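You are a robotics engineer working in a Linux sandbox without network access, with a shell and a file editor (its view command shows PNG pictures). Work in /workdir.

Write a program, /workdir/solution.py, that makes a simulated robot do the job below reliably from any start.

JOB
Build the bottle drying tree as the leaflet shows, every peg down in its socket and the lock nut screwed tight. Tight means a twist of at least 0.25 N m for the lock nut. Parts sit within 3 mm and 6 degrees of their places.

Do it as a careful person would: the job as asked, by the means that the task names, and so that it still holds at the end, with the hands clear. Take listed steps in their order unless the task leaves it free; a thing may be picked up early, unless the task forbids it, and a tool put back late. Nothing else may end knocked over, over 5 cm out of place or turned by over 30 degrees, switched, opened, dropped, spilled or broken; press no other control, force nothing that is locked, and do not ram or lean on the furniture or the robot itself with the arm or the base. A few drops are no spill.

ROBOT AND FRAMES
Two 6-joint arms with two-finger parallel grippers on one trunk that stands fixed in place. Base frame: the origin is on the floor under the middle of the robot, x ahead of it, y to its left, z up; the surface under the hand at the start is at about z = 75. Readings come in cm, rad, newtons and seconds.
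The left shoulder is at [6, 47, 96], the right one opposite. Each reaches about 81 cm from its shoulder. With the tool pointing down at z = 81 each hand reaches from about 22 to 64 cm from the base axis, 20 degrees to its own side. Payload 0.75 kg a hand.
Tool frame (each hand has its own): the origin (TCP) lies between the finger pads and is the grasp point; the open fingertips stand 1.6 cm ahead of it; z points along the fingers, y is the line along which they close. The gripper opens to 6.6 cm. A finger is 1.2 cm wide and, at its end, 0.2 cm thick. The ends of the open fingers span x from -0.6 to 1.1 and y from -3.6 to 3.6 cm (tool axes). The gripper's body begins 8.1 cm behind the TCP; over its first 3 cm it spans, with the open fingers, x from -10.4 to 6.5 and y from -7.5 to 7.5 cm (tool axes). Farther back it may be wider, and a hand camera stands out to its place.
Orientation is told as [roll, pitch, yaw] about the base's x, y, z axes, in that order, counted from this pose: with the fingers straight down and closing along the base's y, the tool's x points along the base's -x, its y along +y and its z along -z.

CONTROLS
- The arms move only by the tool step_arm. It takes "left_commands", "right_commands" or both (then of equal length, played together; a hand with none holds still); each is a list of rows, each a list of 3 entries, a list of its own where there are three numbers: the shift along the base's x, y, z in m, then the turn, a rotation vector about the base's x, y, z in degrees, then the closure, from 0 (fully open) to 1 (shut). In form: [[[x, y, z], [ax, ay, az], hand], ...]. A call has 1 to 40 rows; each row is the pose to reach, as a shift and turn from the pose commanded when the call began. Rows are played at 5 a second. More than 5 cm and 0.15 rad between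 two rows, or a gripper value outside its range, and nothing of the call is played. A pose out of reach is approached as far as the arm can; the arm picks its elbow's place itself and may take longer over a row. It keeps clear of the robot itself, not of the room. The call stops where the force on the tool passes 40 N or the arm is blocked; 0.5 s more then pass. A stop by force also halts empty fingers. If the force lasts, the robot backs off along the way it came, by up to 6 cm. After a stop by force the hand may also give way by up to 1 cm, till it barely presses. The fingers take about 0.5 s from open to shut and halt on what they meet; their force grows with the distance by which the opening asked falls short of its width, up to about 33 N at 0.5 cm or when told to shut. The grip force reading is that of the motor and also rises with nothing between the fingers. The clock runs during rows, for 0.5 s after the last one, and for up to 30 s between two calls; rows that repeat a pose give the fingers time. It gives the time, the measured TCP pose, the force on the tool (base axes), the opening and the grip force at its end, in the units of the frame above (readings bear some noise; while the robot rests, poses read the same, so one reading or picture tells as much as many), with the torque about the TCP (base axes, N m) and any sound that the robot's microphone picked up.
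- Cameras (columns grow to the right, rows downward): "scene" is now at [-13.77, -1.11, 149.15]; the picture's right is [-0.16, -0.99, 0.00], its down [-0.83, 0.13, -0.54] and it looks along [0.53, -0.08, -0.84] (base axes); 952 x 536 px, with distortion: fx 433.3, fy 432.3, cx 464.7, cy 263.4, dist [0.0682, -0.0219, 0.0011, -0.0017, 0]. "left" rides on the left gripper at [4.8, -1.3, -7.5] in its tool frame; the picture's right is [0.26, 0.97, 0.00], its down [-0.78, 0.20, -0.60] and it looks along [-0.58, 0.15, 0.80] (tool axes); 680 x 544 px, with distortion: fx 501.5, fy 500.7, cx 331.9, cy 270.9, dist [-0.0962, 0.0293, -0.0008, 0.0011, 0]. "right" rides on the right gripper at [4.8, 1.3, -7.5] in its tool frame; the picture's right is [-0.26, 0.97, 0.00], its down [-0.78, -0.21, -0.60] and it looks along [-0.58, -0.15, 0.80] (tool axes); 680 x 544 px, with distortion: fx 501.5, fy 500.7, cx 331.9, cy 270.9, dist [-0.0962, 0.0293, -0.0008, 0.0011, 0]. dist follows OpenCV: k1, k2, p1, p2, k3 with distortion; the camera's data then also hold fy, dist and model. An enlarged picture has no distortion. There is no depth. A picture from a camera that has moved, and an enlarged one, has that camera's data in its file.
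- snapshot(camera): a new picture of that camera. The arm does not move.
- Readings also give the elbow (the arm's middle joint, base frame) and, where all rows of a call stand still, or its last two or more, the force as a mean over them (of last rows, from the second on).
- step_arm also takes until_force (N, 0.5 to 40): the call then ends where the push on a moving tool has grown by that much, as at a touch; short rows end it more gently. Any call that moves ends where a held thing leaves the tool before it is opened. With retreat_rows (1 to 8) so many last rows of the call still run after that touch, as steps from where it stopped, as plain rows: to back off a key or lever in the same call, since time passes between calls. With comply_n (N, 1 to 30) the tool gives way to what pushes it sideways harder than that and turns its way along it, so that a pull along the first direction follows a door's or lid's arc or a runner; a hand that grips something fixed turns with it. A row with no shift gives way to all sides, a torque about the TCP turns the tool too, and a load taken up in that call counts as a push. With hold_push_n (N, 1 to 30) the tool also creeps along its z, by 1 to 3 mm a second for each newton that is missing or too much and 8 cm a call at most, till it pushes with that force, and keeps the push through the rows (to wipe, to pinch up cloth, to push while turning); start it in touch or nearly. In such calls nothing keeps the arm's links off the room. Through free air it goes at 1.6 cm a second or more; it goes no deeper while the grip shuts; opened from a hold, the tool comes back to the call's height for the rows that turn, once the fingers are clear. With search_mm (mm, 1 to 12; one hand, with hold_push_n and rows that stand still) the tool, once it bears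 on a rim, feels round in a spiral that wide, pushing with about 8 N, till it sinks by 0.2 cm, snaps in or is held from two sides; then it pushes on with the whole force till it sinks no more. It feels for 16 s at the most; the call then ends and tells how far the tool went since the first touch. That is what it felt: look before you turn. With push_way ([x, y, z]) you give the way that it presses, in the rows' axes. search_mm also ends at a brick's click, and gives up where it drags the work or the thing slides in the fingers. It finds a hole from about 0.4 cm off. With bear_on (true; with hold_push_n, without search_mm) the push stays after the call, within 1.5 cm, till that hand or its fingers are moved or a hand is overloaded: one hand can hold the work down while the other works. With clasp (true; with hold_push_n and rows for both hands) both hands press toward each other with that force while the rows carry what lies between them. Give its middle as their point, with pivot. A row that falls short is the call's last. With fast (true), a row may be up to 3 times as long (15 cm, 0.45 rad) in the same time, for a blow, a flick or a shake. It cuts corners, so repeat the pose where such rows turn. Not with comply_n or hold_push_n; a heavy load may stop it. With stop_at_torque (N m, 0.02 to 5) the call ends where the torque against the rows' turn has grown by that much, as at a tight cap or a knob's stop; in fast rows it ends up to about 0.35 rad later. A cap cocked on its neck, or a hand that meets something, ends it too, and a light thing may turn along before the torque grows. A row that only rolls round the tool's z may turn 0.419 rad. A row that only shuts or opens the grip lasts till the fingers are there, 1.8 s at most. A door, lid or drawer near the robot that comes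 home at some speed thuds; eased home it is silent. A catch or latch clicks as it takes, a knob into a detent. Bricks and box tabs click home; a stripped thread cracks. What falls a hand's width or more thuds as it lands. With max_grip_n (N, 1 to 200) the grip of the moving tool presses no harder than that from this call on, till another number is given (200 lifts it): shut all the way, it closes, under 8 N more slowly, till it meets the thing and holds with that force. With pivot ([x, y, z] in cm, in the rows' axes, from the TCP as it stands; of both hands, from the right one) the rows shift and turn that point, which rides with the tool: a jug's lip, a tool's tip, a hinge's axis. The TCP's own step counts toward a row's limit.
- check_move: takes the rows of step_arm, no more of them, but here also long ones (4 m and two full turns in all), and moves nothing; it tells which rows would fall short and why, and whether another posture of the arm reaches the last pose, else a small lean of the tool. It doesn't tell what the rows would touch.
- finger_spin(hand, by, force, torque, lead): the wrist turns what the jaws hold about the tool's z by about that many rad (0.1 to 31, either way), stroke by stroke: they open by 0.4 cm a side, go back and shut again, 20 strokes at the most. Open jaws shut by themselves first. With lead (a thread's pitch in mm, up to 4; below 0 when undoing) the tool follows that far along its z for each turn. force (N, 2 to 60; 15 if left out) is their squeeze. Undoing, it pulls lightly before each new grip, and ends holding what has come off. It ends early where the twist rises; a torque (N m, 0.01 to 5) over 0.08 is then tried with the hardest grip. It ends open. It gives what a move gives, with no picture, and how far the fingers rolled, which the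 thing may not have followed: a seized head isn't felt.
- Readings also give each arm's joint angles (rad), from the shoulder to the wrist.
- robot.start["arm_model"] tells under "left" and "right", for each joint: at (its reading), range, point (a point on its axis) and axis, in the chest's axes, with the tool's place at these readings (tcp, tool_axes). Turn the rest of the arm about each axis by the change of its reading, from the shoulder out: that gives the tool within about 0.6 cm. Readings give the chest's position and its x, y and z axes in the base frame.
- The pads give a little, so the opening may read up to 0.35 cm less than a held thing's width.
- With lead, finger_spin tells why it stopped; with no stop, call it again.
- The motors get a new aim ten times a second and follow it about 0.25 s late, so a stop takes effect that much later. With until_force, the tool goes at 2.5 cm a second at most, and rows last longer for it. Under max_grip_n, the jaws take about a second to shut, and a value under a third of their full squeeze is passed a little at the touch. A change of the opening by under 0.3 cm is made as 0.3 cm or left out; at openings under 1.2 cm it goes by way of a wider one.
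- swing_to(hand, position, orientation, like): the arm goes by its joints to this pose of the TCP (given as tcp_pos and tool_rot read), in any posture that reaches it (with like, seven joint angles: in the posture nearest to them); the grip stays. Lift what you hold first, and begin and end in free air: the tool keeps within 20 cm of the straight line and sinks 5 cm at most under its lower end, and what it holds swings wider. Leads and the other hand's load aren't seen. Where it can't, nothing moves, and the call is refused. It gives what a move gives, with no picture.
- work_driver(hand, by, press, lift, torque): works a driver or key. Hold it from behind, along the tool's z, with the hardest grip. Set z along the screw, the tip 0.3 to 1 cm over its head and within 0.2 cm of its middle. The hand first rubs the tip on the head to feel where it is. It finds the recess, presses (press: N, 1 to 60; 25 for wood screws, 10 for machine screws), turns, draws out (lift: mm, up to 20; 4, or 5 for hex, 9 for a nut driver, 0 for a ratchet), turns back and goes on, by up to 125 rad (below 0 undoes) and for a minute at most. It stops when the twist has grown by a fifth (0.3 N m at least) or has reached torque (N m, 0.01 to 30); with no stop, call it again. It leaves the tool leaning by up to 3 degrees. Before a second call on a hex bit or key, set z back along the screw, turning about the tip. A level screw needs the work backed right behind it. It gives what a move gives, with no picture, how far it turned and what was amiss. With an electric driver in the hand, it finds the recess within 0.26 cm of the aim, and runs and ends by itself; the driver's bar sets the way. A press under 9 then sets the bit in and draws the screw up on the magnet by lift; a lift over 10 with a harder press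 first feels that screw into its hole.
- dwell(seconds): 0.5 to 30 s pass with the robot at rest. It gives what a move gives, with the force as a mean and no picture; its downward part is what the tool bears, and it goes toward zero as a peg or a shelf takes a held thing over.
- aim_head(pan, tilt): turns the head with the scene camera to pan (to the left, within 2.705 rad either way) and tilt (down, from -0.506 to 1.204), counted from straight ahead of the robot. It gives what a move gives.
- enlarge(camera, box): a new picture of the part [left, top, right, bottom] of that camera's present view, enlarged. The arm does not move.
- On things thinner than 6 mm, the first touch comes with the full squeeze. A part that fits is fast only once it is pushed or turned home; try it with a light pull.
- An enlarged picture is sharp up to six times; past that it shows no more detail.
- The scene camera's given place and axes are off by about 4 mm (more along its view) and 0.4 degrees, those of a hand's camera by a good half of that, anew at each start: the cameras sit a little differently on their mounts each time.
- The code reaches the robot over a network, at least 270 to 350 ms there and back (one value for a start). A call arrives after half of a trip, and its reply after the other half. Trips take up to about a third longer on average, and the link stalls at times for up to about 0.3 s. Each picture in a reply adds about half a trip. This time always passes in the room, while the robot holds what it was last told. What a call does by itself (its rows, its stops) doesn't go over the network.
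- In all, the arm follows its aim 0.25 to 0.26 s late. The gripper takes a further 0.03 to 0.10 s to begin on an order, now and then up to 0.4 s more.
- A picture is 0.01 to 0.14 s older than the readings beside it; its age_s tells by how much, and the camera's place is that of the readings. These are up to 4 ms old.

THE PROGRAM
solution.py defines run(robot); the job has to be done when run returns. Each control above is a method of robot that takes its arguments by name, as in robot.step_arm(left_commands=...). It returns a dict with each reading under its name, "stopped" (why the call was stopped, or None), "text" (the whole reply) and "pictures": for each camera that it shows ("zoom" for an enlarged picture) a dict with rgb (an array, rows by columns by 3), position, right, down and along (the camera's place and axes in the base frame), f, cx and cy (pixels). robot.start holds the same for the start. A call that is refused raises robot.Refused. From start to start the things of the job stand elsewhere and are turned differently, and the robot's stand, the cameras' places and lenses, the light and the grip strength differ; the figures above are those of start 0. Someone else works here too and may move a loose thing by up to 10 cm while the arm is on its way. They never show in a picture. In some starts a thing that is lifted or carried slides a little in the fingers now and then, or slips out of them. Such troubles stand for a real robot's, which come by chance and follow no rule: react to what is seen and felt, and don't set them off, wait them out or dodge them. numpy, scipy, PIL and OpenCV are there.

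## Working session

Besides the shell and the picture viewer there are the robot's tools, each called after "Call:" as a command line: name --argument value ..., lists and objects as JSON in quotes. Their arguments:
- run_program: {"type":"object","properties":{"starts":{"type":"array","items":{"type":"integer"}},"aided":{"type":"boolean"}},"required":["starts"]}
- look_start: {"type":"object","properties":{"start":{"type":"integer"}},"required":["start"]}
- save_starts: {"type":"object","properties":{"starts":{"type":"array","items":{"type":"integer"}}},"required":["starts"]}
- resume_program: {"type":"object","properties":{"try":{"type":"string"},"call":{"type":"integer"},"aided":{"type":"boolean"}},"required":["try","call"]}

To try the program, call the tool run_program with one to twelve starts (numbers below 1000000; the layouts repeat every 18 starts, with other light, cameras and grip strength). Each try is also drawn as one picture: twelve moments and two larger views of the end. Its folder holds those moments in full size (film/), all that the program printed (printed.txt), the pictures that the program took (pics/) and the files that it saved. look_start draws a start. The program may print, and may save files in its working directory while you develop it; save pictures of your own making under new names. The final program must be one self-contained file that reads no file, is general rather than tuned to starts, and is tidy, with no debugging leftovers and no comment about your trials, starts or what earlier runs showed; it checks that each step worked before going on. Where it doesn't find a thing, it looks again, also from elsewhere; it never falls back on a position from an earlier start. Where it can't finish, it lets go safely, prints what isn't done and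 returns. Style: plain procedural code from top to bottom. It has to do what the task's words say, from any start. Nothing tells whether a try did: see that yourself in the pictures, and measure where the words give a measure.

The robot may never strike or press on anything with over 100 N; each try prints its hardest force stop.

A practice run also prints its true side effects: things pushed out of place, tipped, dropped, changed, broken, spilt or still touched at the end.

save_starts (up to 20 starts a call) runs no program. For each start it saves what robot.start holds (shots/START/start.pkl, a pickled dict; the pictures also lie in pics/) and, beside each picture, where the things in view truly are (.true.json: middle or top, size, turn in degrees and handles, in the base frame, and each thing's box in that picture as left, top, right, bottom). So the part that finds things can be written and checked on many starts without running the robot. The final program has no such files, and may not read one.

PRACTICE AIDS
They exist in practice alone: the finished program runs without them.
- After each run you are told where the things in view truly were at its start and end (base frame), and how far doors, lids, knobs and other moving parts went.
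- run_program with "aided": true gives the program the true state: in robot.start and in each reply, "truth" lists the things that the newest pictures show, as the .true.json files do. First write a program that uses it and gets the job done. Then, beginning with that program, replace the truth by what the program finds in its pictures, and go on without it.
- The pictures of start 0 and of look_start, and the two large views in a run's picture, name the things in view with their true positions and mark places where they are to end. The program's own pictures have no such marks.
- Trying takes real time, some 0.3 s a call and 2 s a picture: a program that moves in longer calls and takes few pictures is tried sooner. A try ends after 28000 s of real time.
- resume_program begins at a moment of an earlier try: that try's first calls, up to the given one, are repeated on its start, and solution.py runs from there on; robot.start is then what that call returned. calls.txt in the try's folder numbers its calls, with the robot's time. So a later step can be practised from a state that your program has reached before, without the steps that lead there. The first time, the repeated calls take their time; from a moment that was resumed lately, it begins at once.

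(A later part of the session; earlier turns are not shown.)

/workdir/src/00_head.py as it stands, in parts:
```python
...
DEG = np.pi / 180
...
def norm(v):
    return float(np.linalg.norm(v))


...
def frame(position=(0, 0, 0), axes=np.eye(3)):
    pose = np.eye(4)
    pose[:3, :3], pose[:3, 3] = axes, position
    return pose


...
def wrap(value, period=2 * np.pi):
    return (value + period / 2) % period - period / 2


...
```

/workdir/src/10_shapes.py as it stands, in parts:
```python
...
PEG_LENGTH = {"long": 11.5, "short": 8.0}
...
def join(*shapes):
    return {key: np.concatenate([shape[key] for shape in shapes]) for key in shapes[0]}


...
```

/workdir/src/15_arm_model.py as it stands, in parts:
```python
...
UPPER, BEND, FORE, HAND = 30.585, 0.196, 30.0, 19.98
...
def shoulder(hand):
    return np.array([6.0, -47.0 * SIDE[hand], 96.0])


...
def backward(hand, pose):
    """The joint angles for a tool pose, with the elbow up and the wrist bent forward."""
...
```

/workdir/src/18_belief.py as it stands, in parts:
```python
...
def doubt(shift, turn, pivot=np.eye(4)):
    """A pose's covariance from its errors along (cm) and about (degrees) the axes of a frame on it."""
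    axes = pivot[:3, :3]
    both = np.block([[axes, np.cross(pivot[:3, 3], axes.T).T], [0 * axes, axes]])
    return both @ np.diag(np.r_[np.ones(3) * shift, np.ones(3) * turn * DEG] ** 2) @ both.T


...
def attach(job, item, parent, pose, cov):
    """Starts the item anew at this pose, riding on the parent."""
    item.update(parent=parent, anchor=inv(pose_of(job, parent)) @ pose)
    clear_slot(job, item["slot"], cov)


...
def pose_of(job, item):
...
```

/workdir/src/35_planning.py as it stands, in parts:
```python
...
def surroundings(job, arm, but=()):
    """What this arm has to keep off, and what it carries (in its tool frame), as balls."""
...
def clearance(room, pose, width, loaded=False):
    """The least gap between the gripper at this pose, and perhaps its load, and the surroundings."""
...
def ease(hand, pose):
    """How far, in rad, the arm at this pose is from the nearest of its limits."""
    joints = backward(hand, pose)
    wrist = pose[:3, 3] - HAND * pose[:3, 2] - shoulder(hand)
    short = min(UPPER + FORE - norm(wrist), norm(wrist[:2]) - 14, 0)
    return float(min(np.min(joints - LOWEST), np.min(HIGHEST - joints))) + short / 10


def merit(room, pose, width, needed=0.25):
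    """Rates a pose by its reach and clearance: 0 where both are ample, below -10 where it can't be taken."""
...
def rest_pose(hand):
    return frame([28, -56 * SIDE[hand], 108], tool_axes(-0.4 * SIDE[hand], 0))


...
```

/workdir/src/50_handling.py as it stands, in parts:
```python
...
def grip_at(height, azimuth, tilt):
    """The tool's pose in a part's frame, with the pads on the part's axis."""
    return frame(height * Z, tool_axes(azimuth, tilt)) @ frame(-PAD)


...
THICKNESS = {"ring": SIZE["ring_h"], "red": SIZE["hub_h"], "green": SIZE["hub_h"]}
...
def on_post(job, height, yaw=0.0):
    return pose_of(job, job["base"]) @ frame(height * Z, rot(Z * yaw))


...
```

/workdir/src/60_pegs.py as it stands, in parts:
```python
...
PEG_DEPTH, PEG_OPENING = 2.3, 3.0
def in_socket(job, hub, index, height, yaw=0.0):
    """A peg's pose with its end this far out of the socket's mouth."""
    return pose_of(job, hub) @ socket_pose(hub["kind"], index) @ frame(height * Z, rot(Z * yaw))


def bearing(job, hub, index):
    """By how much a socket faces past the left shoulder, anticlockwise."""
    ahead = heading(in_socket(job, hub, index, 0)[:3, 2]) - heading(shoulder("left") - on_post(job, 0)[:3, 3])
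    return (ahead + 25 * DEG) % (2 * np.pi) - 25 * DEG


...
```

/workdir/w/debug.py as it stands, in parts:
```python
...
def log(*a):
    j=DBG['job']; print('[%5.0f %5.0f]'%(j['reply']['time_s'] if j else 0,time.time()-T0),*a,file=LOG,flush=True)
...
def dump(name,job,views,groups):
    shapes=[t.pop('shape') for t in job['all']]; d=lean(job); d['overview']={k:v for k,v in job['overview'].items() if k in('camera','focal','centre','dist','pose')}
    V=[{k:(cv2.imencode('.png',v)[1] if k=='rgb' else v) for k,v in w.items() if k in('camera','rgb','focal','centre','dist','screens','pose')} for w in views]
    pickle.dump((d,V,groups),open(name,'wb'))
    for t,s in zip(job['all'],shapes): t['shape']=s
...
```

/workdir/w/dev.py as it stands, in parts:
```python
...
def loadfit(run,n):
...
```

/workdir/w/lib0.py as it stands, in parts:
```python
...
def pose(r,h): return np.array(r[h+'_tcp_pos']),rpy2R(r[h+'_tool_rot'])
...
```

```bash
cd /workdir && cat > w/turns.py <<'E'
import re,glob,sys,numpy as np
np.set_printoptions(precision=2,suppress=True,linewidth=200)
R=[]
for f in glob.glob('runs/%s_start*/log.txt'%sys.argv[1]):
    s=int(f.split('start')[1].split('/')[0])
    for l in open(f):
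        if 'TURNED' in l:
            v=[float(x) for x in re.findall(r'-?\d+\.?\d*',l)]
            R.append([s]+v)
R=np.array(R)
# s t real A N LIFT PUSH level tilt asked got eff dx dy x y z yaw
import pickle; pickle.dump(R,open('/tmp/turns.pkl','wb'))
for lv in (9,15,22):
    for k in sorted(set(map(tuple,R[:,3:7]))):
        m=(R[:,7]==lv)&np.all(R[:,3:7]==k,axis=1)&~np.isin(R[:,0],[2,6])
        big=m&(R[:,9]<-75)
        print(lv,np.array(k),m.sum(),'eff big %.2f (%d) small %.2f'%(R[big,11].mean(),big.sum(),R[m&~big,11].mean()),'drift',R[m,12:14].mean(0),'sd',R[m,12:14].std(0))
for s in sorted(set(R[:,0])):
    m=R[:,0]==s; print(int(s),m.sum(),' '.join('%.2f'%R[m&(R[:,7]==lv),11].mean() for lv in (9,15,22) if (m&(R[:,7]==lv)).any()))
E
python3 w/turns.py 026 2>/dev/null
```

```text
9 [0.8 8.  7.5 3. ] 13 eff big 0.75 (6) small 0.83 drift [-0.32  0.19] sd [0.28 0.33]
9 [1. 8. 6. 4.] 12 eff big 0.72 (7) small 0.81 drift [-0.5   0.44] sd [0.36 0.33]
9 [1.2 5.  6.  4. ] 11 eff big 0.80 (7) small 0.82 drift [-0.32  0.11] sd [0.37 0.54]
9 [1.4 7.  6.  4. ] 12 eff big 0.79 (10) small 0.67 drift [-0.51  0.64] sd [0.84 0.56]
15 [0.8 8.  7.5 3. ] 14 eff big 0.63 (6) small 0.73 drift [-0.26  0.17] sd [0.26 0.22]
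15 [1. 8. 6. 4.] 14 eff big 0.75 (6) small 0.62 drift [-0.43  0.38] sd [0.5  0.24]
15 [1.2 5.  6.  4. ] 12 eff big 0.69 (10) small 0.73 drift [-0.02  0.15] sd [0.59 0.41]
15 [1.4 7.  6.  4. ] 11 eff big 0.83 (5) small 0.85 drift [-0.51  0.43] sd [0.28 0.23]
22 [0.8 8.  7.5 3. ] 16 eff big 0.46 (3) small 0.66 drift [-0.6  0.2] sd [0.69 0.21]
22 [1. 8. 6. 4.] 14 eff big 0.50 (10) small 0.38 drift [-0.52  0.19] sd [0.88 0.52]
22 [1.2 5.  6.  4. ] 18 eff big 0.54 (6) small 0.71 drift [-0.37  0.02] sd [0.62 0.73]
22 [1.4 7.  6.  4. ] 18 eff big 0.63 (11) small 0.56 drift [-0.65  0.37] sd [0.93 0.33]
0 15 0.79 0.80 0.71
1 15 0.89 0.73 0.63
2 1 0.81
3 19 0.78 0.68 0.60
4 21 0.78 0.61 0.57
5 22 0.68 0.67 0.49
6 14 0.72 0.34
8 16 0.81 0.73 0.70
9 14 0.80 0.83 0.68
10 22 0.72 0.75 0.44
12 16 0.81 0.79 0.73
13 5 0.80
```

```bash
cd /workdir && awk '$2>=1500 && $2<=2219' runs/026_start1/log.txt | grep -E "STEP|TROUBLE|PLAN_|REPLY|TURNED|REJ|HUNT|BEAR|SEAT|LOOK_AT" | sed 's/ cpu.*//' | cut -c1-210 | tail -42
```

```text
[ 1703  4391] BEAR miss [-0.69  0.26  0.19  0.27  0.42  0.36] M [0.33, 0.21, 0.25] w 0.88
[ 1707  4423] TURNED (1.0, 8, 6, 4) level 22 tilt 35 asked -109 got -70 eff 0.64 moved [-0.75  0.15] base [38.44 -3.53 76.16] 63.0
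[ 1707  4423] PLAN_TURN -33 -33 tilt 35
[ 1742  4509] BEAR miss [-0.63  0.33  0.34  0.42  0.14  0.67] M [0.05, 0.18, -0.06] w 0.88
[ 1747  4546] TURNED (0.8, 8, 7.5, 3) level 22 tilt 35 asked -33 got -23 eff 0.71 moved [-1.29 -0.06] base [37.15 -3.58 76.16] 39.5
[ 1747  4546] PLAN_PEG short [38.91 30.06 76.07] az -27 tilt 0
[ 1790  4626] LOOK_AT_HELD short 0.86 pads [  0.02  -0.01   6.96 151.75   0.6 ] rel [-0.13  4.77 21.86  0.39 33.37 35.15]
[ 1797  4642] LOOK_AT_HELD short 0.82 pads [  0.01  -0.01   6.95 151.8    0.62] rel [ 0.02  4.37 20.9   0.06 33.3  35.26]
[ 1809  4678] SEAT_PEG 0.93 [-0.   -0.   -2.38  2.23  0.11 30.02] base [37.16 -3.57 76.15] 39.5
[ 1809  4678] STEP 18 False
[ 1809  4678] PLAN_TURN -108 -108 tilt 35
[ 1845  4828]   REPLY stopped in row 25 (right hand): the held thing left the tool; the commanded pose is now the measured one ["right joints allow a turn about the tool's z of: [2.269, -3.665]", 'stopped in ro
[ 1855  4836] TROUBLE Trouble('the right arm was stopped: stopped in row 25 (right hand): the held thing left the tool; the commanded pose is now the measured one')
[ 1855  4836] STEP 18 True
[ 1868  4875] HUNT missing [] | base 0.86 [33.9 -3.7] leaflet 0.83 [61.6 -4.6] nut 0.85 [30.9 12.5] long rack 0.64 [51.2 23.6] short rack 0.59 [39.1 23.5]
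[ 1868  4875] PLAN_TURN -156 -110 tilt 35
[ 1930  5060] BEAR miss [-0.44  0.69  0.95  0.83 -2.03  1.57] M [0.48, -0.01, 0.22] w 0.88
[ 1935  5093] TURNED (1.2, 5, 6, 4) level 22 tilt 35 asked -110 got -64 eff 0.58 moved [-0.6   0.95] base [33.34 -2.7  76.14] 16.8
[ 1935  5093] PLAN_TURN -86 -86 tilt 25
[ 1993  5275] BEAR miss [-0.85  0.58  0.79  0.8  -2.05  1.57] M [0.41, 0.08, 0.2] w 0.88
[ 1997  5307] TURNED (1.0, 8, 6, 4) level 22 tilt 25 asked -86 got -56 eff 0.65 moved [-2.57 -0.06] base [30.77 -2.76 76.15] -39.2
[ 1997  5308] PLAN_PEG short [39.01 25.66 76.05] az -33 tilt 0
[ 2044  5408]   REJECTED
[ 2044  5428] LOOK_AT_HELD short 0.77 pads [  0.05  -0.02   7.01 146.25   0.88] rel [ -4.91   0.52  21.73 -33.6   -0.38  35.39]
[ 2058  5473]   REJECTED
[ 2058  5497]   REJECTED
[ 2058  5497] TROUBLE Trouble('the short peg is not seen at its place')
[ 2058  5497] STEP 18 True
[ 2081  5558] HUNT missing [] | base 0.82 [30.7 -2.8] leaflet 0.83 [61.6 -4.6] nut 0.80 [30.9 12.5] long rack 0.64 [51.2 23.6] short rack 0.59 [39.  23.4]
[ 2099  5622]   REJECTED
[ 2099  5648]   REJECTED
[ 2099  5648] TROUBLE Trouble('the short peg is not seen at its place')
[ 2099  5648] STEP 18 True
[ 2124  5714] HUNT missing [] | base 0.82 [30.7 -2.8] leaflet 0.83 [61.6 -4.6] nut 0.79 [30.9 12.5] long rack 0.64 [51.2 23.6] short rack 0.59 [39.  23.4]
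[ 2141  5775]   REJECTED
[ 2141  5801]   REJECTED
[ 2141  5801] TROUBLE Trouble('the short peg is not seen at its place')
[ 2141  5801] STEP 18 True
[ 2166  5872] HUNT missing [] | base 0.82 [30.6 -2.8] leaflet 0.83 [61.6 -4.6] nut 0.80 [30.9 12.5] long rack 0.64 [51.2 23.6] short rack 0.59 [39.  23.4]
[ 2183  5943]   REJECTED
[ 2183  5970]   REJECTED
[ 2183  5970] TROUBLE Trouble('the short peg is not seen at its place')
```

View /workdir/runs/026_start1/film.png

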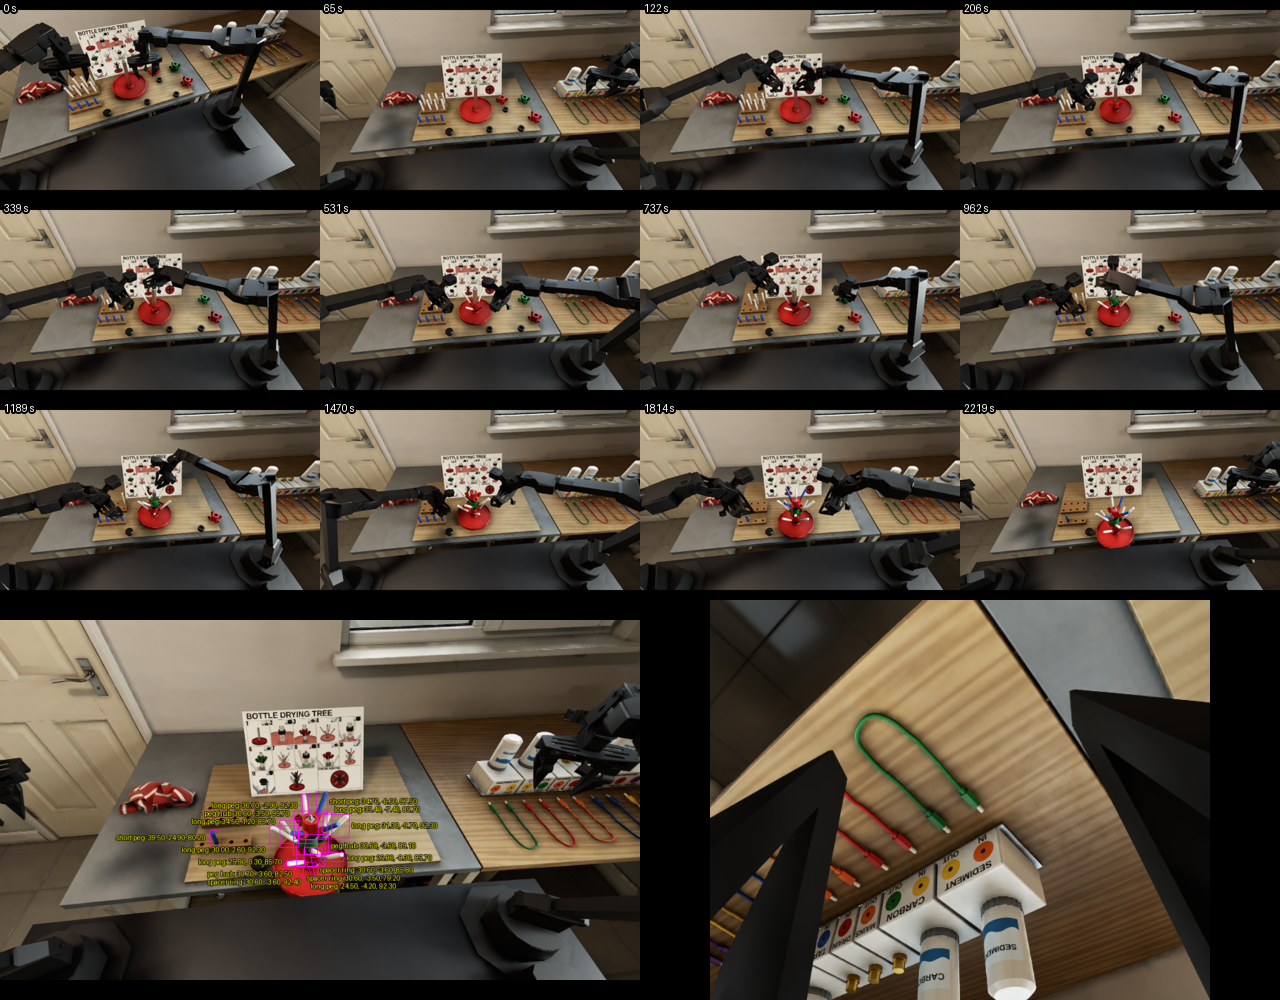

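```bash
cd /workdir && awk '{t=$2; if($1!="[")t=substr($1,2)} t>=1195 && t<=1290' runs/026_start6/log.txt | grep -vE "^.{14}settle" | sed 's/ cpu.*//; s/lead.*//' | cut -c1-190; grep -h "HUNT" runs/026_start*/log.txt -m1 | sed -E 's/ [01]\.[0-9]+ \[/[/g; s/long rack.*//; s/.*\| //' | cut -c1-200
```

```text
[ 1195  2914] set_grip left tcp [54.79  2.63 96.53]  F [2.8, -1.7, 1.0] M [0.12, 0.07, -0.07] w 2.96 
[ 1198  2920] go left tcp [53.22  5.29 98.94] miss [-0.21 -0.04 -0.21] [ 0.21  0.06 -0.2 ] F [16.0, -12.1, -1.1] M [-0.05, -0.28, 0.12] w 2.96 
[ 1198  2926] fit 66 surprise 6.2 cam 0.05,0.02 0.02,0.06 | base 0.81/1873 ring 0.84/183 red 0.82/227 red 0.82/854 green 0.72/2076 long 0.84/766 d0.21,2.7 long 0.83/355 long 0.65/332 long 0.
[ 1198  2926] SEAT_PEG 0.84 [ 0.   -0.03 -2.5   2.08 -1.6  30.02] base [58.68 -5.42 76.08] 69.2
[ 1198  2926] STEP 10 False
[ 1198  2926] PLAN_TURN -78 -78 tilt 50
[ 1203  2932] travel left tcp [ 40.4    9.53 102.69] miss [-0.15  0.17 -0.31] [-0.12  0.73 -0.03] F [11.0, -11.5, 0.8] M [-0.3, -0.18, 0.01] w 2.96 
[ 1205  2935] set_grip left tcp [ 40.39   9.53 102.71]  F [-2.2, 1.8, -0.9] M [0.08, -0.01, -0.02] w 6.55 
[ 1207  2937] set_grip right tcp [ 42.12 -11.25 103.52]  F [6.3, 4.9, 1.4] M [-0.05, 0.16, -0.01] w 2.56 
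[ 1211  2943] travel right tcp [ 57.92 -10.04 102.68] miss [ 0.27  0.01 -0.37] [ 0.63  0.41 -0.46] F [-23.8, -9.3, -5.7] M [-0.02, -0.2, -0.24] w 2.56 
[ 1211  2948] fit 67 surprise 1.3 cam 0.04,0.06 0.01,0.01 | base 0.88/2366 red 0.80/398 red 0.78/558 green 0.78/767 long 0.79/484 long 0.84/261 long 0.77/253 long 0.98/276 long 0.92/165
[ 1215  2954] go right tcp [ 58.69  -8.15 101.27] miss [ 0.56 -0.37  0.15] [ 1.1   0.86 -2.37] F [-21.4, -11.6, -3.8] M [0.01, 0.22, 0.24] w 2.56 
[ 1220  2963] go right tcp [ 58.73  -6.02 100.  ] miss [ 0.19 -0.11  0.48] [ 0.42  0.01 -0.89] F [-24.0, -13.1, -4.1] M [-0.03, 0.25, 0.19] w 2.56 
[ 1226  2973] set_grip right tcp [58.52 -5.91 99.66]  F [-5.2, -2.7, 3.1] M [-0.26, -0.22, -0.14] w 0.87 
[ 1249  3083] BEAR miss [ 0.5  -0.85  0.63 -2.83 -0.4  -0.9 ] M [-0.1, 0.16, -0.04] w 0.87
[ 1251  3088] set_grip right tcp [58.48 -6.12 99.84]  F [-20.0, -26.5, -2.8] M [0.07, -0.15, 0.16] w 2.68 
[ 1254  3097] go right tcp [ 54.07  -5.64 103.66] miss [-0.17  0.16  0.33] [-2.3  -0.22  0.27] F [19.5, 23.4, 4.7] M [0.2, 0.01, 0.21] w 2.58 
[ 1254  3112] fit 68 surprise 6.7 cam 0.03,0.07 0.01,0.01 | base 0.83/2980 red 0.83/671 red 0.81/889 green 0.76/1065 d0.11,0.2 long 0.76/326 d0.11,0.2 long 0.80/181 d0.10,0.2 long 0.84/259 l
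[ 1254  3112] TURNED (1.4, 7, 6, 4) level 15 tilt 50 asked -78 got -19 eff 0.25 moved [-0.33 -1.96] base [58.35 -7.38 76.08] 49.7
[ 1254  3113] PLAN_TURN -58 -58 tilt 45
[ 1262  3119] travel left tcp [ 48.65  13.75 102.85] miss [ 0.04 -0.15 -0.16] [-0.   -0.16 -0.35] F [-16.4, 8.4, -6.2] M [-0.08, -0.35, 0.16] w 6.55 
[ 1263  3121] set_grip right tcp [ 53.93  -5.89 103.83]  F [-1.6, -3.3, -6.3] M [0.09, -0.23, 0.15] w 2.58 
[ 1268  3128] travel right tcp [ 56.85 -11.19 103.23] miss [ 0.27  0.2  -0.24] [-0.27 -0.27 -0.06] F [3.0, 1.9, 5.6] M [-0.14, 0.06, 0.07] w 2.58 
[ 1268  3133] fit 69 surprise 3.0 cam 0.05,0.15 0.04,0.09 | base 0.83/2266 red 0.71/638 green 0.81/741 long 0.89/537 long 0.73/321 long 0.50/259 long 0.75/219 long 0.88/152 long 0.96/185
[ 1272  3137] go right tcp [ 57.55  -9.31 101.65] miss [0.15 0.06 0.29] [ 0.05 -0.46  0.04] F [-17.0, -9.2, -3.3] M [-0.02, 0.24, 0.17] w 2.58 
[ 1277  3143] go right tcp [58.06 -7.9  99.72] miss [-0.07 -0.13  0.13] [ 0.2  -0.29  0.05] F [-20.4, -12.0, -3.0] M [-0.03, 0.2, 0.22] w 2.58 
[ 1282  3157] set_grip right tcp [58.05 -7.88 99.49]  F [-23.2, -12.8, -0.4] M [0.1, -0.21, -0.28] w 2.03 
[ 1284  3161] set_grip right tcp [58.15 -7.84 99.58]  F [-10.4, -6.5, 0.9] M [-0.24, 0.23, 0.16] w 2.62 
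[ 1287  3165] go right tcp [ 56.33 -11.31 103.15] miss [-0.2   0.06 -0.33] [-0.31  0.38  0.46] F [22.2, 11.4, 2.1] M [-0.07, -0.23, -0.14] w 2.62 
[ 1287  3165] TROUBLE Trouble('the fingers have missed the stud')
[ 1287  3165] STEP 10 True
base[ 48.1 -10. ] leaflet[63.  -9.7] nut[30.3 -5. ] ring[ 63.4 -36.4] ring[ 37. -35.] ring[ 29.7 -36.8] red[ 35.  -50.1] red[ 53.4 -29.8] green[ 51. -50.] 
base[47.9 -6.6] leaflet[62.1 -7.2] nut[31.7 10.6] ring[ 30.4 -32.6] ring[ 31.4 -13.3] ring[ 45.8 -26.8] red[ 36.9 -43.3] red[ 54.3 -26.1] green[ 53.  -41.8] 
base[47.8 -4.7] leaflet[61.9 -5.2] nut[33.4 14.4] ring[ 30.3 -36.5] ring[ 30.3 -15.6] ring[ 56.5 -43.1] red[ 41.9 -44.5] red[ 54.3 -24.2] green[ 39.5 -28.1] 
base[52.6 -0.5] leaflet[66.2 -0.6] nut[40.1 24.1] ring[ 41.7 -16. ] ring[ 46.1 -40.1] ring[ 33.7 -11.2] red[ 36.9 -31.4] red[ 59.  -20.1] green[ 66.4 -34.6] 
base[47.5 -5.5] leaflet[61.  -5.5] nut[41.9 10.5] ring[ 45. -29.] ring[ 38.3 -30.9] ring[ 29.7 -30.4] red[ 33.3 -40.3] red[ 53.9 -25.1] green[ 47.1 -45.4] 
base[57.2 -5.5] leaflet[72.5 -5. ] nut[39.1  0.8] ring[ 60.3 -33.3] ring[ 59.2 -22. ] ring[ 51.9 -29.9] red[ 70.8 -41.4] red[ 43.2 -42.4] green[ 57.4 -46.8] 
base[ 47.2 -14.9] leaflet[ 60.7 -14.7] nut[28.7  9.6] ring[ 40.7 -33.1] ring[ 31.2 -25.3] ring[ 29.6 -32.4] red[ 36.6 -46.3] red[ 53.7 -34.4] green[ 61.3 -48.9] 
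base[48.  -5.2] leaflet[61.5 -5.1] nut[30.4 -9.4] ring[ 52.6 -42.5] ring[ 46.1 -41.3] ring[ 29.1 -32. ] red[ 35.5 -42.9] red[ 54.5 -24.7] green[ 41.7 -31.3] 
base[47.8 -5.3] leaflet[61.4 -5.2] nut[30.5  2.6] ring[ 30.  -21.1] ring[ 30.1 -38.4] ring[ 29.4 -31.6] red[ 39.5 -35.9] red[ 52.9 -30.4] green[ 49.7 -45.1] 
base[57.4 -5.1] leaflet[71. -5.] nut[39.9  4.6] ring[ 44.9 -23.7] ring[ 40.3 -32.2] ring[ 50.9 -44.7] red[ 63.9 -24.6] red[ 49.  -35.7] green[ 64.9 -38.9] 
base[52.7 -5.9] leaflet[66.3 -5.9] nut[39.1 15.3] ring[ 45.3 -22.1] ring[ 35.  -15.1] ring[ 43. -46.] red[ 36.9 -33.6] red[ 56.5 -26.8] green[ 56.2 -45.9] 
base[47.4 -0.1] leaflet[62.3  0.4] nut[28.6 16.2] ring[ 44.2 -31.7] ring[ 30.5 -16.4] ring[ 44.2 -21.7] red[ 32.  -29.8] red[ 53.9 -19.6] green[ 55.1 -34.9] 
```

```bash
cd /workdir && cat src/15_arm_model.py && cat w/dev.py | head -50 && cat w/dry.py
```

```text
# ---------------------------------------------------------------- the arms' model

SIDE = {"left": -1, "right": 1}
UPPER, BEND, FORE, HAND = 30.585, 0.196, 30.0, 19.98
LOWEST = np.array([-2.9, -1.7, 0.48, -2.2, 0.28, -2.95])
HIGHEST = np.array([2.9, 1.17, 2.75, 2.2, 2.1, 2.95])
TOOL_DOWN = np.diag([-1.0, 1.0, -1.0])


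def shoulder(hand):
    return np.array([6.0, -47.0 * SIDE[hand], 96.0])


def links(hand, joints):
    """The tool's pose, and each joint's axis and a point on it."""
    swing = rot(Z * SIDE[hand] * joints[0])
    fore = swing @ rot(Y * (joints[1] + joints[2]))
    rolled = fore @ rot(Z * SIDE[hand] * joints[3])
    axes = rolled @ rot(Y * joints[4]) @ rot(Z * SIDE[hand] * joints[5])
    elbow = shoulder(hand) + UPPER * (swing @ rot(Y * (joints[1] + BEND)))[:, 2]
    wrist = elbow + FORE * fore[:, 2]
    ways = [SIDE[hand] * Z, swing[:, 1], swing[:, 1], SIDE[hand] * fore[:, 2], rolled[:, 1], SIDE[hand] * axes[:, 2]]
    return frame(wrist + HAND * axes[:, 2], axes), np.array(ways), np.array([shoulder(hand)] * 2 + [elbow] + [wrist] * 3)


def forward(hand, joints):
    return links(hand, joints)[0]


def backward(hand, pose):
    """The joint angles for a tool pose, with the elbow up and the wrist bent forward."""
    wrist = pose[:3, 3] - HAND * pose[:3, 2] - shoulder(hand)
    bend = np.arccos(np.clip((wrist @ wrist - UPPER ** 2 - FORE ** 2) / (2 * UPPER * FORE), -1, 1))
    lift = np.arctan2(norm(wrist[:2]), wrist[2]) - np.arctan2(FORE * np.sin(bend), UPPER + FORE * np.cos(bend))
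    rest = (rot(Z * heading(wrist)) @ rot(Y * (lift + bend))).T @ pose[:3, :3]
    return np.array([SIDE[hand] * heading(wrist), lift - BEND, bend + BEND, SIDE[hand] * heading(rest[:, 2]),
                     np.arccos(np.clip(rest[2, 2], -1, 1)), SIDE[hand] * np.arctan2(rest[2, 1], -rest[2, 0])])


def tool_axes(azimuth, tilt):
    """The fingers point down, lifted by tilt toward the azimuth, and close level; the camera is below."""
    return rot(Z * azimuth) @ rot(Y * (np.pi - tilt))


def weight_torques(hand, joints):
    """How hard the arm's own weight turns each joint, in N m."""
    tool, ways, points = links(hand, joints)
    masses = np.array([0.8, 0.6, 1.0])
    middles = np.array([(points[1] + points[2]) / 2, (points[2] + points[3]) / 2, points[3] + 9 * tool[:3, 2]])
    return np.array([0.0981 * masses[first:] @ np.cross(middles[first:] - point, -Z) @ way
                     for first, way, point in zip((0, 0, 1, 2, 2, 2), ways, points)])


def give(hand, joints, force, point):
    """How far each joint yields to a force, in N, at a point of the tool."""
    tool, ways, points = links(hand, joints)
    return np.array([6, 3.9, 2, 6, 7, 20]) * (np.cross(ways, place(tool, point) - points) @ force) / 1e5


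def friction_lag(hand, joints, ways):
    """How far each joint's aim has to lie from the joint to keep it going this way (+1 or -1)."""
    torques = weight_torques(hand, joints)
    sag = -torques * [0, 3.4, 1.7, 5, 6, 0]
    drag = np.array([2.3, 7.8, 7.8, 1.8, 2.6, 2.0]) + np.abs(torques) * [0, 1.6, 0, 0, 0, 0]
    return (sag + ways * drag) / 1000
import glob,json,pickle,sys,time,os
from PIL import Image
for _f in sorted(glob.glob('/workdir/src/[0-9]*.py')): exec(compile(open(_f).read(),_f,'exec'))
np.set_printoptions(precision=2,suppress=True,linewidth=200)
def loadpic(path):
    path=path[:-4] if path.endswith('.png') else path
    d=json.load(open(path+'.json')); d['rgb']=np.array(Image.open(path+'.png').convert('RGB')); return d
class Fake:
    def __init__(s,n): s.start=pickle.load(open(f'/workdir/shots/{n%18}/start.pkl','rb'))
def survey_job(run,n):
    job=new_job(Fake(n)); fs=sorted(glob.glob(f'/workdir/runs/{run}_start{n}/pics/*.png'))[3:]
    for h,arm in job['arms'].items(): arm['read']=backward(h,frame([28,-58*SIDE[h],108],tool_axes(-0.4*SIDE[h],0)))
    P=[loadpic(f) for f in fs[:4]]; cam=job['cameras']['scene']; cam['anchor']=told_pose(P[0])
    V=[make_view(job,cam,p) for p in P]; job['overview']=V[0]
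    return job,V
def truth(n): return json.load(open(f'/workdir/shots/{n%18}/pics/000_scene.true.json'))['things']
def overlay(job,view,things,sc=1,crop=False):
    follow(job,[view])
    im=cv2.resize(view['rgb'],None,fx=sc,fy=sc,interpolation=cv2.INTER_CUBIC); allp=[]
    for t in things:
        k=shown(job,view,t)
        if len(k)==0: continue
        P,uv,n,d,l=outline(view,t['shape'],pose_of(job,t),k); gap,cl=seek_edges(view,uv,n,1.2); allp.append(uv)
        for (u,v),g,c in zip(uv,gap,cl):
            cv2.circle(im,(int((u+.5)*sc*16-8),int((v+.5)*sc*16-8)),18,(0,255,0) if abs(g)<1.8 and c>.25 else (0,200,255),-1,cv2.LINE_AA,4)
    if crop and allp:
        a=np.vstack(allp)*sc; lo=np.maximum(a.min(0)-25,0).astype(int); hi=(a.max(0)+25).astype(int); im=im[lo[1]:hi[1],lo[0]:hi[0]]
    return im
def sheet(ims,path,cols=3,cell=None):
    if cell:
        ims=[cv2.resize(i,None,fx=min(cell/i.shape[1],cell/i.shape[0]),fy=min(cell/i.shape[1],cell/i.shape[0]),interpolation=cv2.INTER_AREA) for i in ims]
    w=max(i.shape[1] for i in ims);h=max(i.shape[0] for i in ims)
    M=np.zeros((h*((len(ims)+cols-1)//cols),w*cols,3),np.uint8)
    for k,i in enumerate(ims): M[k//cols*h:k//cols*h+i.shape[0],k%cols*w:k%cols*w+i.shape[1]]=i
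    Image.fromarray(M).save(path)
POST={0:(47,-10.4),2:(57,-5.4),6:(57,-5.4),3:(47,-15.4),16:(47,-15.4),8:(52,-5.4),11:(52,-5.4),17:(52,-5.4),9:(47,-.4),12:(52,-.4)}
def post(n): return np.array([*POST.get(n%18,(47,-5.4)),76.2])
def loadfit(run,n):
    job,views,groups=pickle.load(open(f'/workdir/runs/{run}/f{n:03d}.pkl','rb'))
    job.setdefault('all',job['things'])
    for t in job['all']: t['shape']=SHAPES[t['kind']]; t.setdefault('placed',False); t.setdefault('lost',False)
    for v in views:
        if v['rgb'].ndim<3: v['rgb']=cv2.imdecode(v['rgb'],1)
        v['soft']=cv2.GaussianBlur(v['rgb'].astype(np.float32),(0,0),0.9)
    return job,views,groups
# dry.py n.. : whole sequence on an ideal robot
exec(open('w/dev.py').read())
friction_lag=lambda *a:0; give=lambda *a:0
V=os.environ.get('V'); OUT=[]
def log(*a):
    OUT.append(' '.join(map(str,a)))
    if V: print(*a)
def play(job,arm,aims,**k):
    n=0
    for a,b in zip([arm['aim'],*aims],aims):
        s=twist_to(forward(arm['hand'],a),forward(arm['hand'],b)); n+=int(max(norm(s[:3])/4.4,norm(s[3:])/0.135))+1
    bad=[b for b in aims if np.any(b<LOWEST-0.12) or np.any(b>HIGHEST+0.12)]
    if bad: log('LIMIT',arm['hand'],bad[0])
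    job['time']+=n/5+0.9; arm['aim']=aims[-1]; arm['read']=aims[-1].copy()
    if arm['closure']<1: arm['width']=OPENING*(1-arm['closure'])
    elif held_by(job,arm) is None:
        p=place(pose_of(job,arm),PAD); c=[(np.min(np.linalg.norm(moved(t['shape'],pose_of(job,t))['balls'][:,:3]-p,axis=1))+3*(t['kind']=='base' and job['nut']['placed']),t['kind']) for t in job['things'] if is_part(t)]
        arm['width']=WIDTH[min(c)[1]]-0.1
    job['reply']={'stopped':None,'left_moment':[0,0,0],'right_moment':[0,0,0]}
def observe(job,names,*a,**k): job['time']+=0.5*len(names); job['pics']+=len(names); return True
def slip_on(job,arm,part,yaw): hover(job,arm,part,on_post(job,20,yaw)); return True
_stroke=stroke
def stroke(job,arm,height,az,tilt):
    _stroke(job,arm,height,az,tilt); h=height-0.2*(az[0]-az[-1])/2/np.pi; job['nut']['anchor']=frame(max(h,21.8)*Z); job['strokes']+=1; return h<21.8
_put=put_nut
on_stud=lambda *a:True
def wrapf(name,after):
    f=globals()[name]
    def g(job,*a,**k):
        t=time.process_time(); r=f(job,*a,**k); log(after(job,r,*a,**k)+(' (%.0fs)'%(time.process_time()-t) if time.process_time()-t>1.5 else '')); return r
    globals()[name]=g
def _g(job,part,grip): P=pose_of(job,part); return '%s a%.0f t%.0f'%(part['kind'],heading(-(P@grip)[:3,0])/DEG,angle(grip[:3,2],-Z)/DEG)
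def _d(job,arm,kind,grip): r,y,low=way_down(job,surroundings(job,arm),kind,grip); return ' >a%.0f fall%.1f'%(heading((on_post(job,0,y)@grip)[:3,2])/DEG,low-stack_top(job))
wrapf('plan_sleeve',lambda job,r,arm,kind:_g(job,*r)+_d(job,arm,kind,r[1]))
wrapf('plan_peg',lambda job,r,*a:'p%.0f'%(angle(r[1][:3,2],-Z)/DEG))
wrapf('plan_nut',lambda job,r,*a:r[0]['hand']+' '+_g(job,*r[1:]))
wrapf('plan_turn',lambda job,r,arm,turn:'none' if r is None else '[T%.0f/%.0f s%.0f a%.0f]'%(r[0]/DEG,turn/DEG,angle(r[1][:3,2],-Z)/DEG,heading(r[1][:3,2])/DEG))
wrapf('present_socket',lambda job,r,hub:'@%.0f'%(bearing(job,hub,r)/DEG))
DBG={'sway':(1,8,6,4)}
_swr=swing_round
def swing_round(job,arm,turn):
    _swr(job,arm,turn); attach(job,job['base'],job['board'],on_post(job,0,turn*float(os.environ.get('EFF',0.85))),doubt(.1,.1))
def find_turn(job,start,turn): pass
wrapf('plan_strokes',lambda job,r:'%s t%.0f'%(r[0]['hand'],r[1]/DEG))
_sr=show_ring
def show_ring(job,arm,ring):
    _sr(job,arm,ring); P=pose_of(job,ring); log('show%.0f'%(angle(P[:3,2],job['overview']['pose'][:3,3]-P[:3,3])/DEG)+('' if P[2,3]>90 else '!!'))
_rest=rest_pose
_tr=travel
def travel(job,arm,goal,may_ask=True):
    if not may_ask and norm(twist_to(goal,rest_pose(arm['hand'])))<0.01: log('(ask)')
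    return _tr(job,arm,goal,may_ask)
def dry(n,shift=None):
    job=loadfit('jobs',n)[0]; job.update(time=0,pics=0,strokes=0,tight=False); OUT.clear(); t0=time.time()
    for a in job['arms'].values(): a['aim']=a['read'].copy(); a['calibrated']=False
    if shift: shift(job)
    try:
        while not job['tight']: next_step(job,False)
        leave(job)
    except Trouble as e: log('TROUBLE',e,'at',progress(job))
    print(n,'sim %.0f pics %d strokes %d cpu %.0f'%(job['time'],job['pics'],job['strokes'],time.time()-t0),'|',' '.join(OUT),flush=True); return job
if __name__=='__main__' and sys.argv[0].endswith('dry.py'):
    for n in map(int,sys.argv[1:]): dry(n)
```

```bash
cd /workdir && cat > w/feas.py <<'E'
exec(open('w/dev.py').read())
def stretch(hand,pose): return norm(pose[:3,3]-HAND*pose[:3,2]-shoulder(hand))
def build(level,xy):
    job=loadfit('jobs',1)[0]; base=job['base']; attach(job,base,job['board'],frame([*xy,76.2]),doubt(.1,.1)); h=2.0; hub=None
    d=np.array([*(np.array(xy)-[47.5,-5.4]),0])
    for k in ('leaflet',): attach(job,job[k],job['board'],frame(d)@pose_of(job,job[k]),doubt(.1,.1))
    for lv in range(level):
        for kind in ('ring',['red','green','red'][lv]):
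            p=next(t for t in job['all'] if t['kind']==kind and not t['placed']); attach(job,p,base,on_post(job,h),doubt(.1,.1)); p['placed']=True; h+=THICKNESS[kind]; hub=p
        for i in range(1 if lv==level-1 else 0,4):
            p=next(t for t in job['all'] if t['kind']==('short' if lv==2 else 'long') and not t['placed']); attach(job,p,hub,in_socket(job,hub,i,-PEG_DEPTH),doubt(.1,.1)); p['placed']=True
    job['arms']['right']['read']=backward('right',rest_pose('right'))
    return job,hub
if __name__=='__main__':
  xy=tuple(map(float,sys.argv[1:3]))
  for level in (1,2,3):
    job,hub=build(level,xy); kind='short' if level==3 else 'long'; arm=job['arms']['left']; print('level',level)
    for b in range(-135,136,22):
        attach(job,job['base'],job['board'],on_post(job,0,b*DEG-wrap(bearing(job,hub,0))),doubt(.1,.1)); room=surroundings(job,arm,[job['arms']['right']]); o=[]
        for tilt in (0,15,30,45,60,75):
            grip=grip_at(PEG_LENGTH[kind]-1.2,0,tilt*DEG); best=(-99,)
            for yaw in np.arange(0,360,15)*DEG:
                T=[in_socket(job,hub,0,h,yaw)@grip for h in (-PEG_DEPTH,2.5)]; s=max(stretch('left',t) for t in T)
                r=min(merit(room,t,PEG_OPENING) for t in T)-0.25*max(0,s-52)
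                best=max(best,(r,s,min(clearance(room,t,PEG_OPENING) for t in T),min(ease('left',t) for t in T)))
            o.append('%5.1f s%2.0f c%.1f e%.1f'%best if best[0]>-10 else '      -            ')
        print('%4d'%b,' |'.join(o))
E
export OMP_NUM_THREADS=1; python3 w/feas.py 47.5 -6
```

```text
level 1
-135       -             |      -             |      -             |      -             |      -             |      -            
-113       -             |      -             |      -             |      -             | -4.0 s60 c1.6 e0.0 | -1.4 s56 c1.4 e0.3
 -91       -             |      -             |      -             | -1.5 s57 c3.7 e0.3 | -0.6 s53 c1.4 e0.3 | -1.3 s52 c1.8 e0.1
 -69       -             | -2.4 s59 c2.5 e0.2 | -0.5 s54 c4.0 e0.4 | -0.3 s49 c2.5 e0.2 | -0.5 s51 c1.6 e0.2 | -0.6 s50 c0.9 e0.3
 -47  -1.2 s56 c5.4 e0.4 | -0.0 s51 c3.4 e0.5 | -0.1 s50 c3.4 e0.4 | -0.1 s52 c2.3 e0.4 | -0.1 s52 c1.6 e0.5 | -0.4 s49 c1.4 e0.2
 -25  -0.0 s51 c5.4 e0.5 | -0.0 s50 c3.5 e0.5 | -0.0 s52 c2.7 e0.5 | -0.0 s50 c3.7 e0.5 | -0.1 s52 c2.7 e0.4 | -0.6 s50 c2.5 e0.1
  -3  -0.3 s48 c5.4 e0.2 | -0.0 s51 c3.5 e0.5 | -0.0 s50 c4.0 e0.5 | -0.1 s52 c3.9 e0.4 | -0.3 s51 c3.7 e0.2 | -0.8 s52 c1.2 e0.1
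  19  -0.1 s50 c5.4 e0.4 | -0.0 s51 c4.4 e0.5 | -0.0 s52 c2.7 e0.5 | -0.0 s51 c3.7 e0.5 | -0.2 s49 c3.3 e0.3 | -0.4 s52 c2.9 e0.2
  41  -0.7 s55 c5.4 e0.4 | -0.0 s51 c4.8 e0.5 | -0.0 s48 c4.8 e0.5 | -0.0 s52 c2.3 e0.5 | -0.1 s48 c3.3 e0.4 | -0.2 s50 c2.8 e0.3
  63       -             | -1.3 s57 c4.4 e0.3 | -0.1 s52 c4.3 e0.4 | -0.1 s50 c4.3 e0.4 | -0.3 s51 c1.6 e0.3 | -0.2 s51 c1.2 e0.4
  85       -             |      -             |      -             | -0.9 s55 c3.9 e0.4 | -0.2 s52 c3.7 e0.3 |      -            
 107       -             |      -             |      -             |      -             | -1.8 s58 c1.6 e0.3 | -1.0 s54 c2.8 e0.2
 129       -             |      -             |      -             |      -             |      -             |      -            
level 2
-135       -             |      -             |      -             |      -             |      -             |      -            
-113       -             |      -             |      -             |      -             |      -             | -1.6 s57 c1.4 e0.3
 -91       -             |      -             |      -             | -2.2 s59 c3.8 e0.2 | -0.7 s54 c3.4 e0.3 | -0.6 s52 c2.2 e0.2
 -69       -             |      -             | -0.9 s56 c4.2 e0.5 | -0.0 s52 c4.1 e0.5 | -0.2 s51 c4.5 e0.3 | -0.5 s51 c0.9 e0.4
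 -47  -1.7 s58 c5.3 e0.3 | -0.2 s53 c4.3 e0.6 | -0.0 s51 c5.2 e0.5 | -0.0 s49 c5.0 e0.5 | -0.1 s49 c2.7 e0.4 | -0.2 s49 c1.4 e0.4
 -25  -0.1 s52 c5.3 e0.6 | -0.0 s52 c3.5 e0.6 | -0.0 s49 c4.9 e0.6 | -0.0 s51 c3.7 e0.6 | -0.1 s48 c3.4 e0.4 | -0.2 s50 c2.4 e0.3
  -3  -0.1 s50 c5.3 e0.4 | -0.0 s51 c4.1 e0.6 | -0.0 s51 c4.0 e0.6 | -0.0 s51 c3.8 e0.5 | -0.1 s51 c3.9 e0.4 | -0.2 s52 c2.4 e0.3
  19  -0.0 s51 c5.3 e0.5 | -0.0 s51 c4.3 e0.6 | -0.0 s50 c4.3 e0.6 | -0.0 s47 c5.2 e0.5 | -0.1 s50 c3.6 e0.4 | -0.2 s52 c2.4 e0.3
  41  -1.1 s56 c5.3 e0.5 | -0.0 s51 c4.3 e0.5 | -0.0 s51 c4.9 e0.5 | -0.0 s49 c5.0 e0.5 | -0.0 s50 c3.3 e0.5 | -0.1 s51 c3.0 e0.4
  63       -             | -2.0 s59 c4.5 e0.2 | -0.4 s53 c4.2 e0.5 | -0.0 s51 c4.6 e0.5 | -0.1 s52 c3.1 e0.4 | -0.1 s52 c1.5 e0.5
  85       -             |      -             |      -             | -1.2 s57 c3.8 e0.4 | -0.3 s53 c3.9 e0.4 | -0.9 s53 c2.4 e0.1
 107       -             |      -             |      -             |      -             | -2.9 s60 c3.3 e0.1 | -1.3 s57 c2.4 e0.3
 129       -             |      -             |      -             |      -             |      -             |      -            
level 3
-135       -             |      -             |      -             |      -             |      -             |      -            
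-113       -             |      -             |      -             |      -             |      -             | -1.9 s58 c1.1 e0.3
 -91       -             |      -             |      -             | -2.6 s59 c2.9 e0.1 | -0.8 s55 c2.7 e0.3 | -0.6 s52 c1.3 e0.2
 -69       -             |      -             | -1.3 s57 c2.8 e0.4 | -0.2 s53 c2.9 e0.5 | -0.1 s51 c2.6 e0.3 | -1.3 s53 c1.2 e0.1
 -47       -             | -0.8 s55 c3.3 e0.6 | -0.0 s51 c2.8 e0.5 | -0.0 s50 c2.7 e0.5 | -0.1 s51 c1.5 e0.5 | -0.5 s47 c1.1 e0.2
 -25  -0.8 s55 c3.6 e0.6 | -0.0 s52 c3.3 e0.5 | -0.0 s52 c2.8 e0.6 | -0.0 s51 c3.0 e0.5 | -0.0 s51 c2.7 e0.6 | -0.5 s53 c1.1 e0.4
  -3  -0.3 s53 c3.6 e0.6 | -0.0 s52 c3.4 e0.5 | -0.0 s52 c2.8 e0.6 | -0.0 s50 c2.9 e0.6 | -0.0 s52 c2.7 e0.5 | -0.4 s51 c1.1 e0.3
  19  -0.6 s54 c3.6 e0.6 | -0.0 s52 c3.3 e0.5 | -0.0 s50 c2.8 e0.5 | -0.0 s52 c2.9 e0.6 | -0.1 s49 c2.6 e0.4 | -0.3 s50 c1.3 e0.3
  41  -2.0 s59 c3.6 e0.2 | -0.4 s53 c3.4 e0.6 | -0.0 s51 c2.7 e0.5 | -0.0 s51 c3.0 e0.5 | -0.1 s52 c2.6 e0.6 | -0.4 s48 c1.1 e0.3
  63       -             |      -             | -0.8 s55 c2.8 e0.5 | -0.0 s52 c2.9 e0.5 | -0.1 s52 c2.3 e0.3 | -0.4 s49 c1.2 e0.3
  85       -             |      -             |      -             | -1.4 s57 c2.9 e0.4 | -0.4 s53 c2.6 e0.4 | -1.0 s52 c1.1 e0.1
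 107       -             |      -             |      -             |      -             | -2.9 s60 c2.6 e0.1 | -1.3 s56 c1.1 e0.4
 129       -             |      -             |      -             |      -             |      -             |      -            
```

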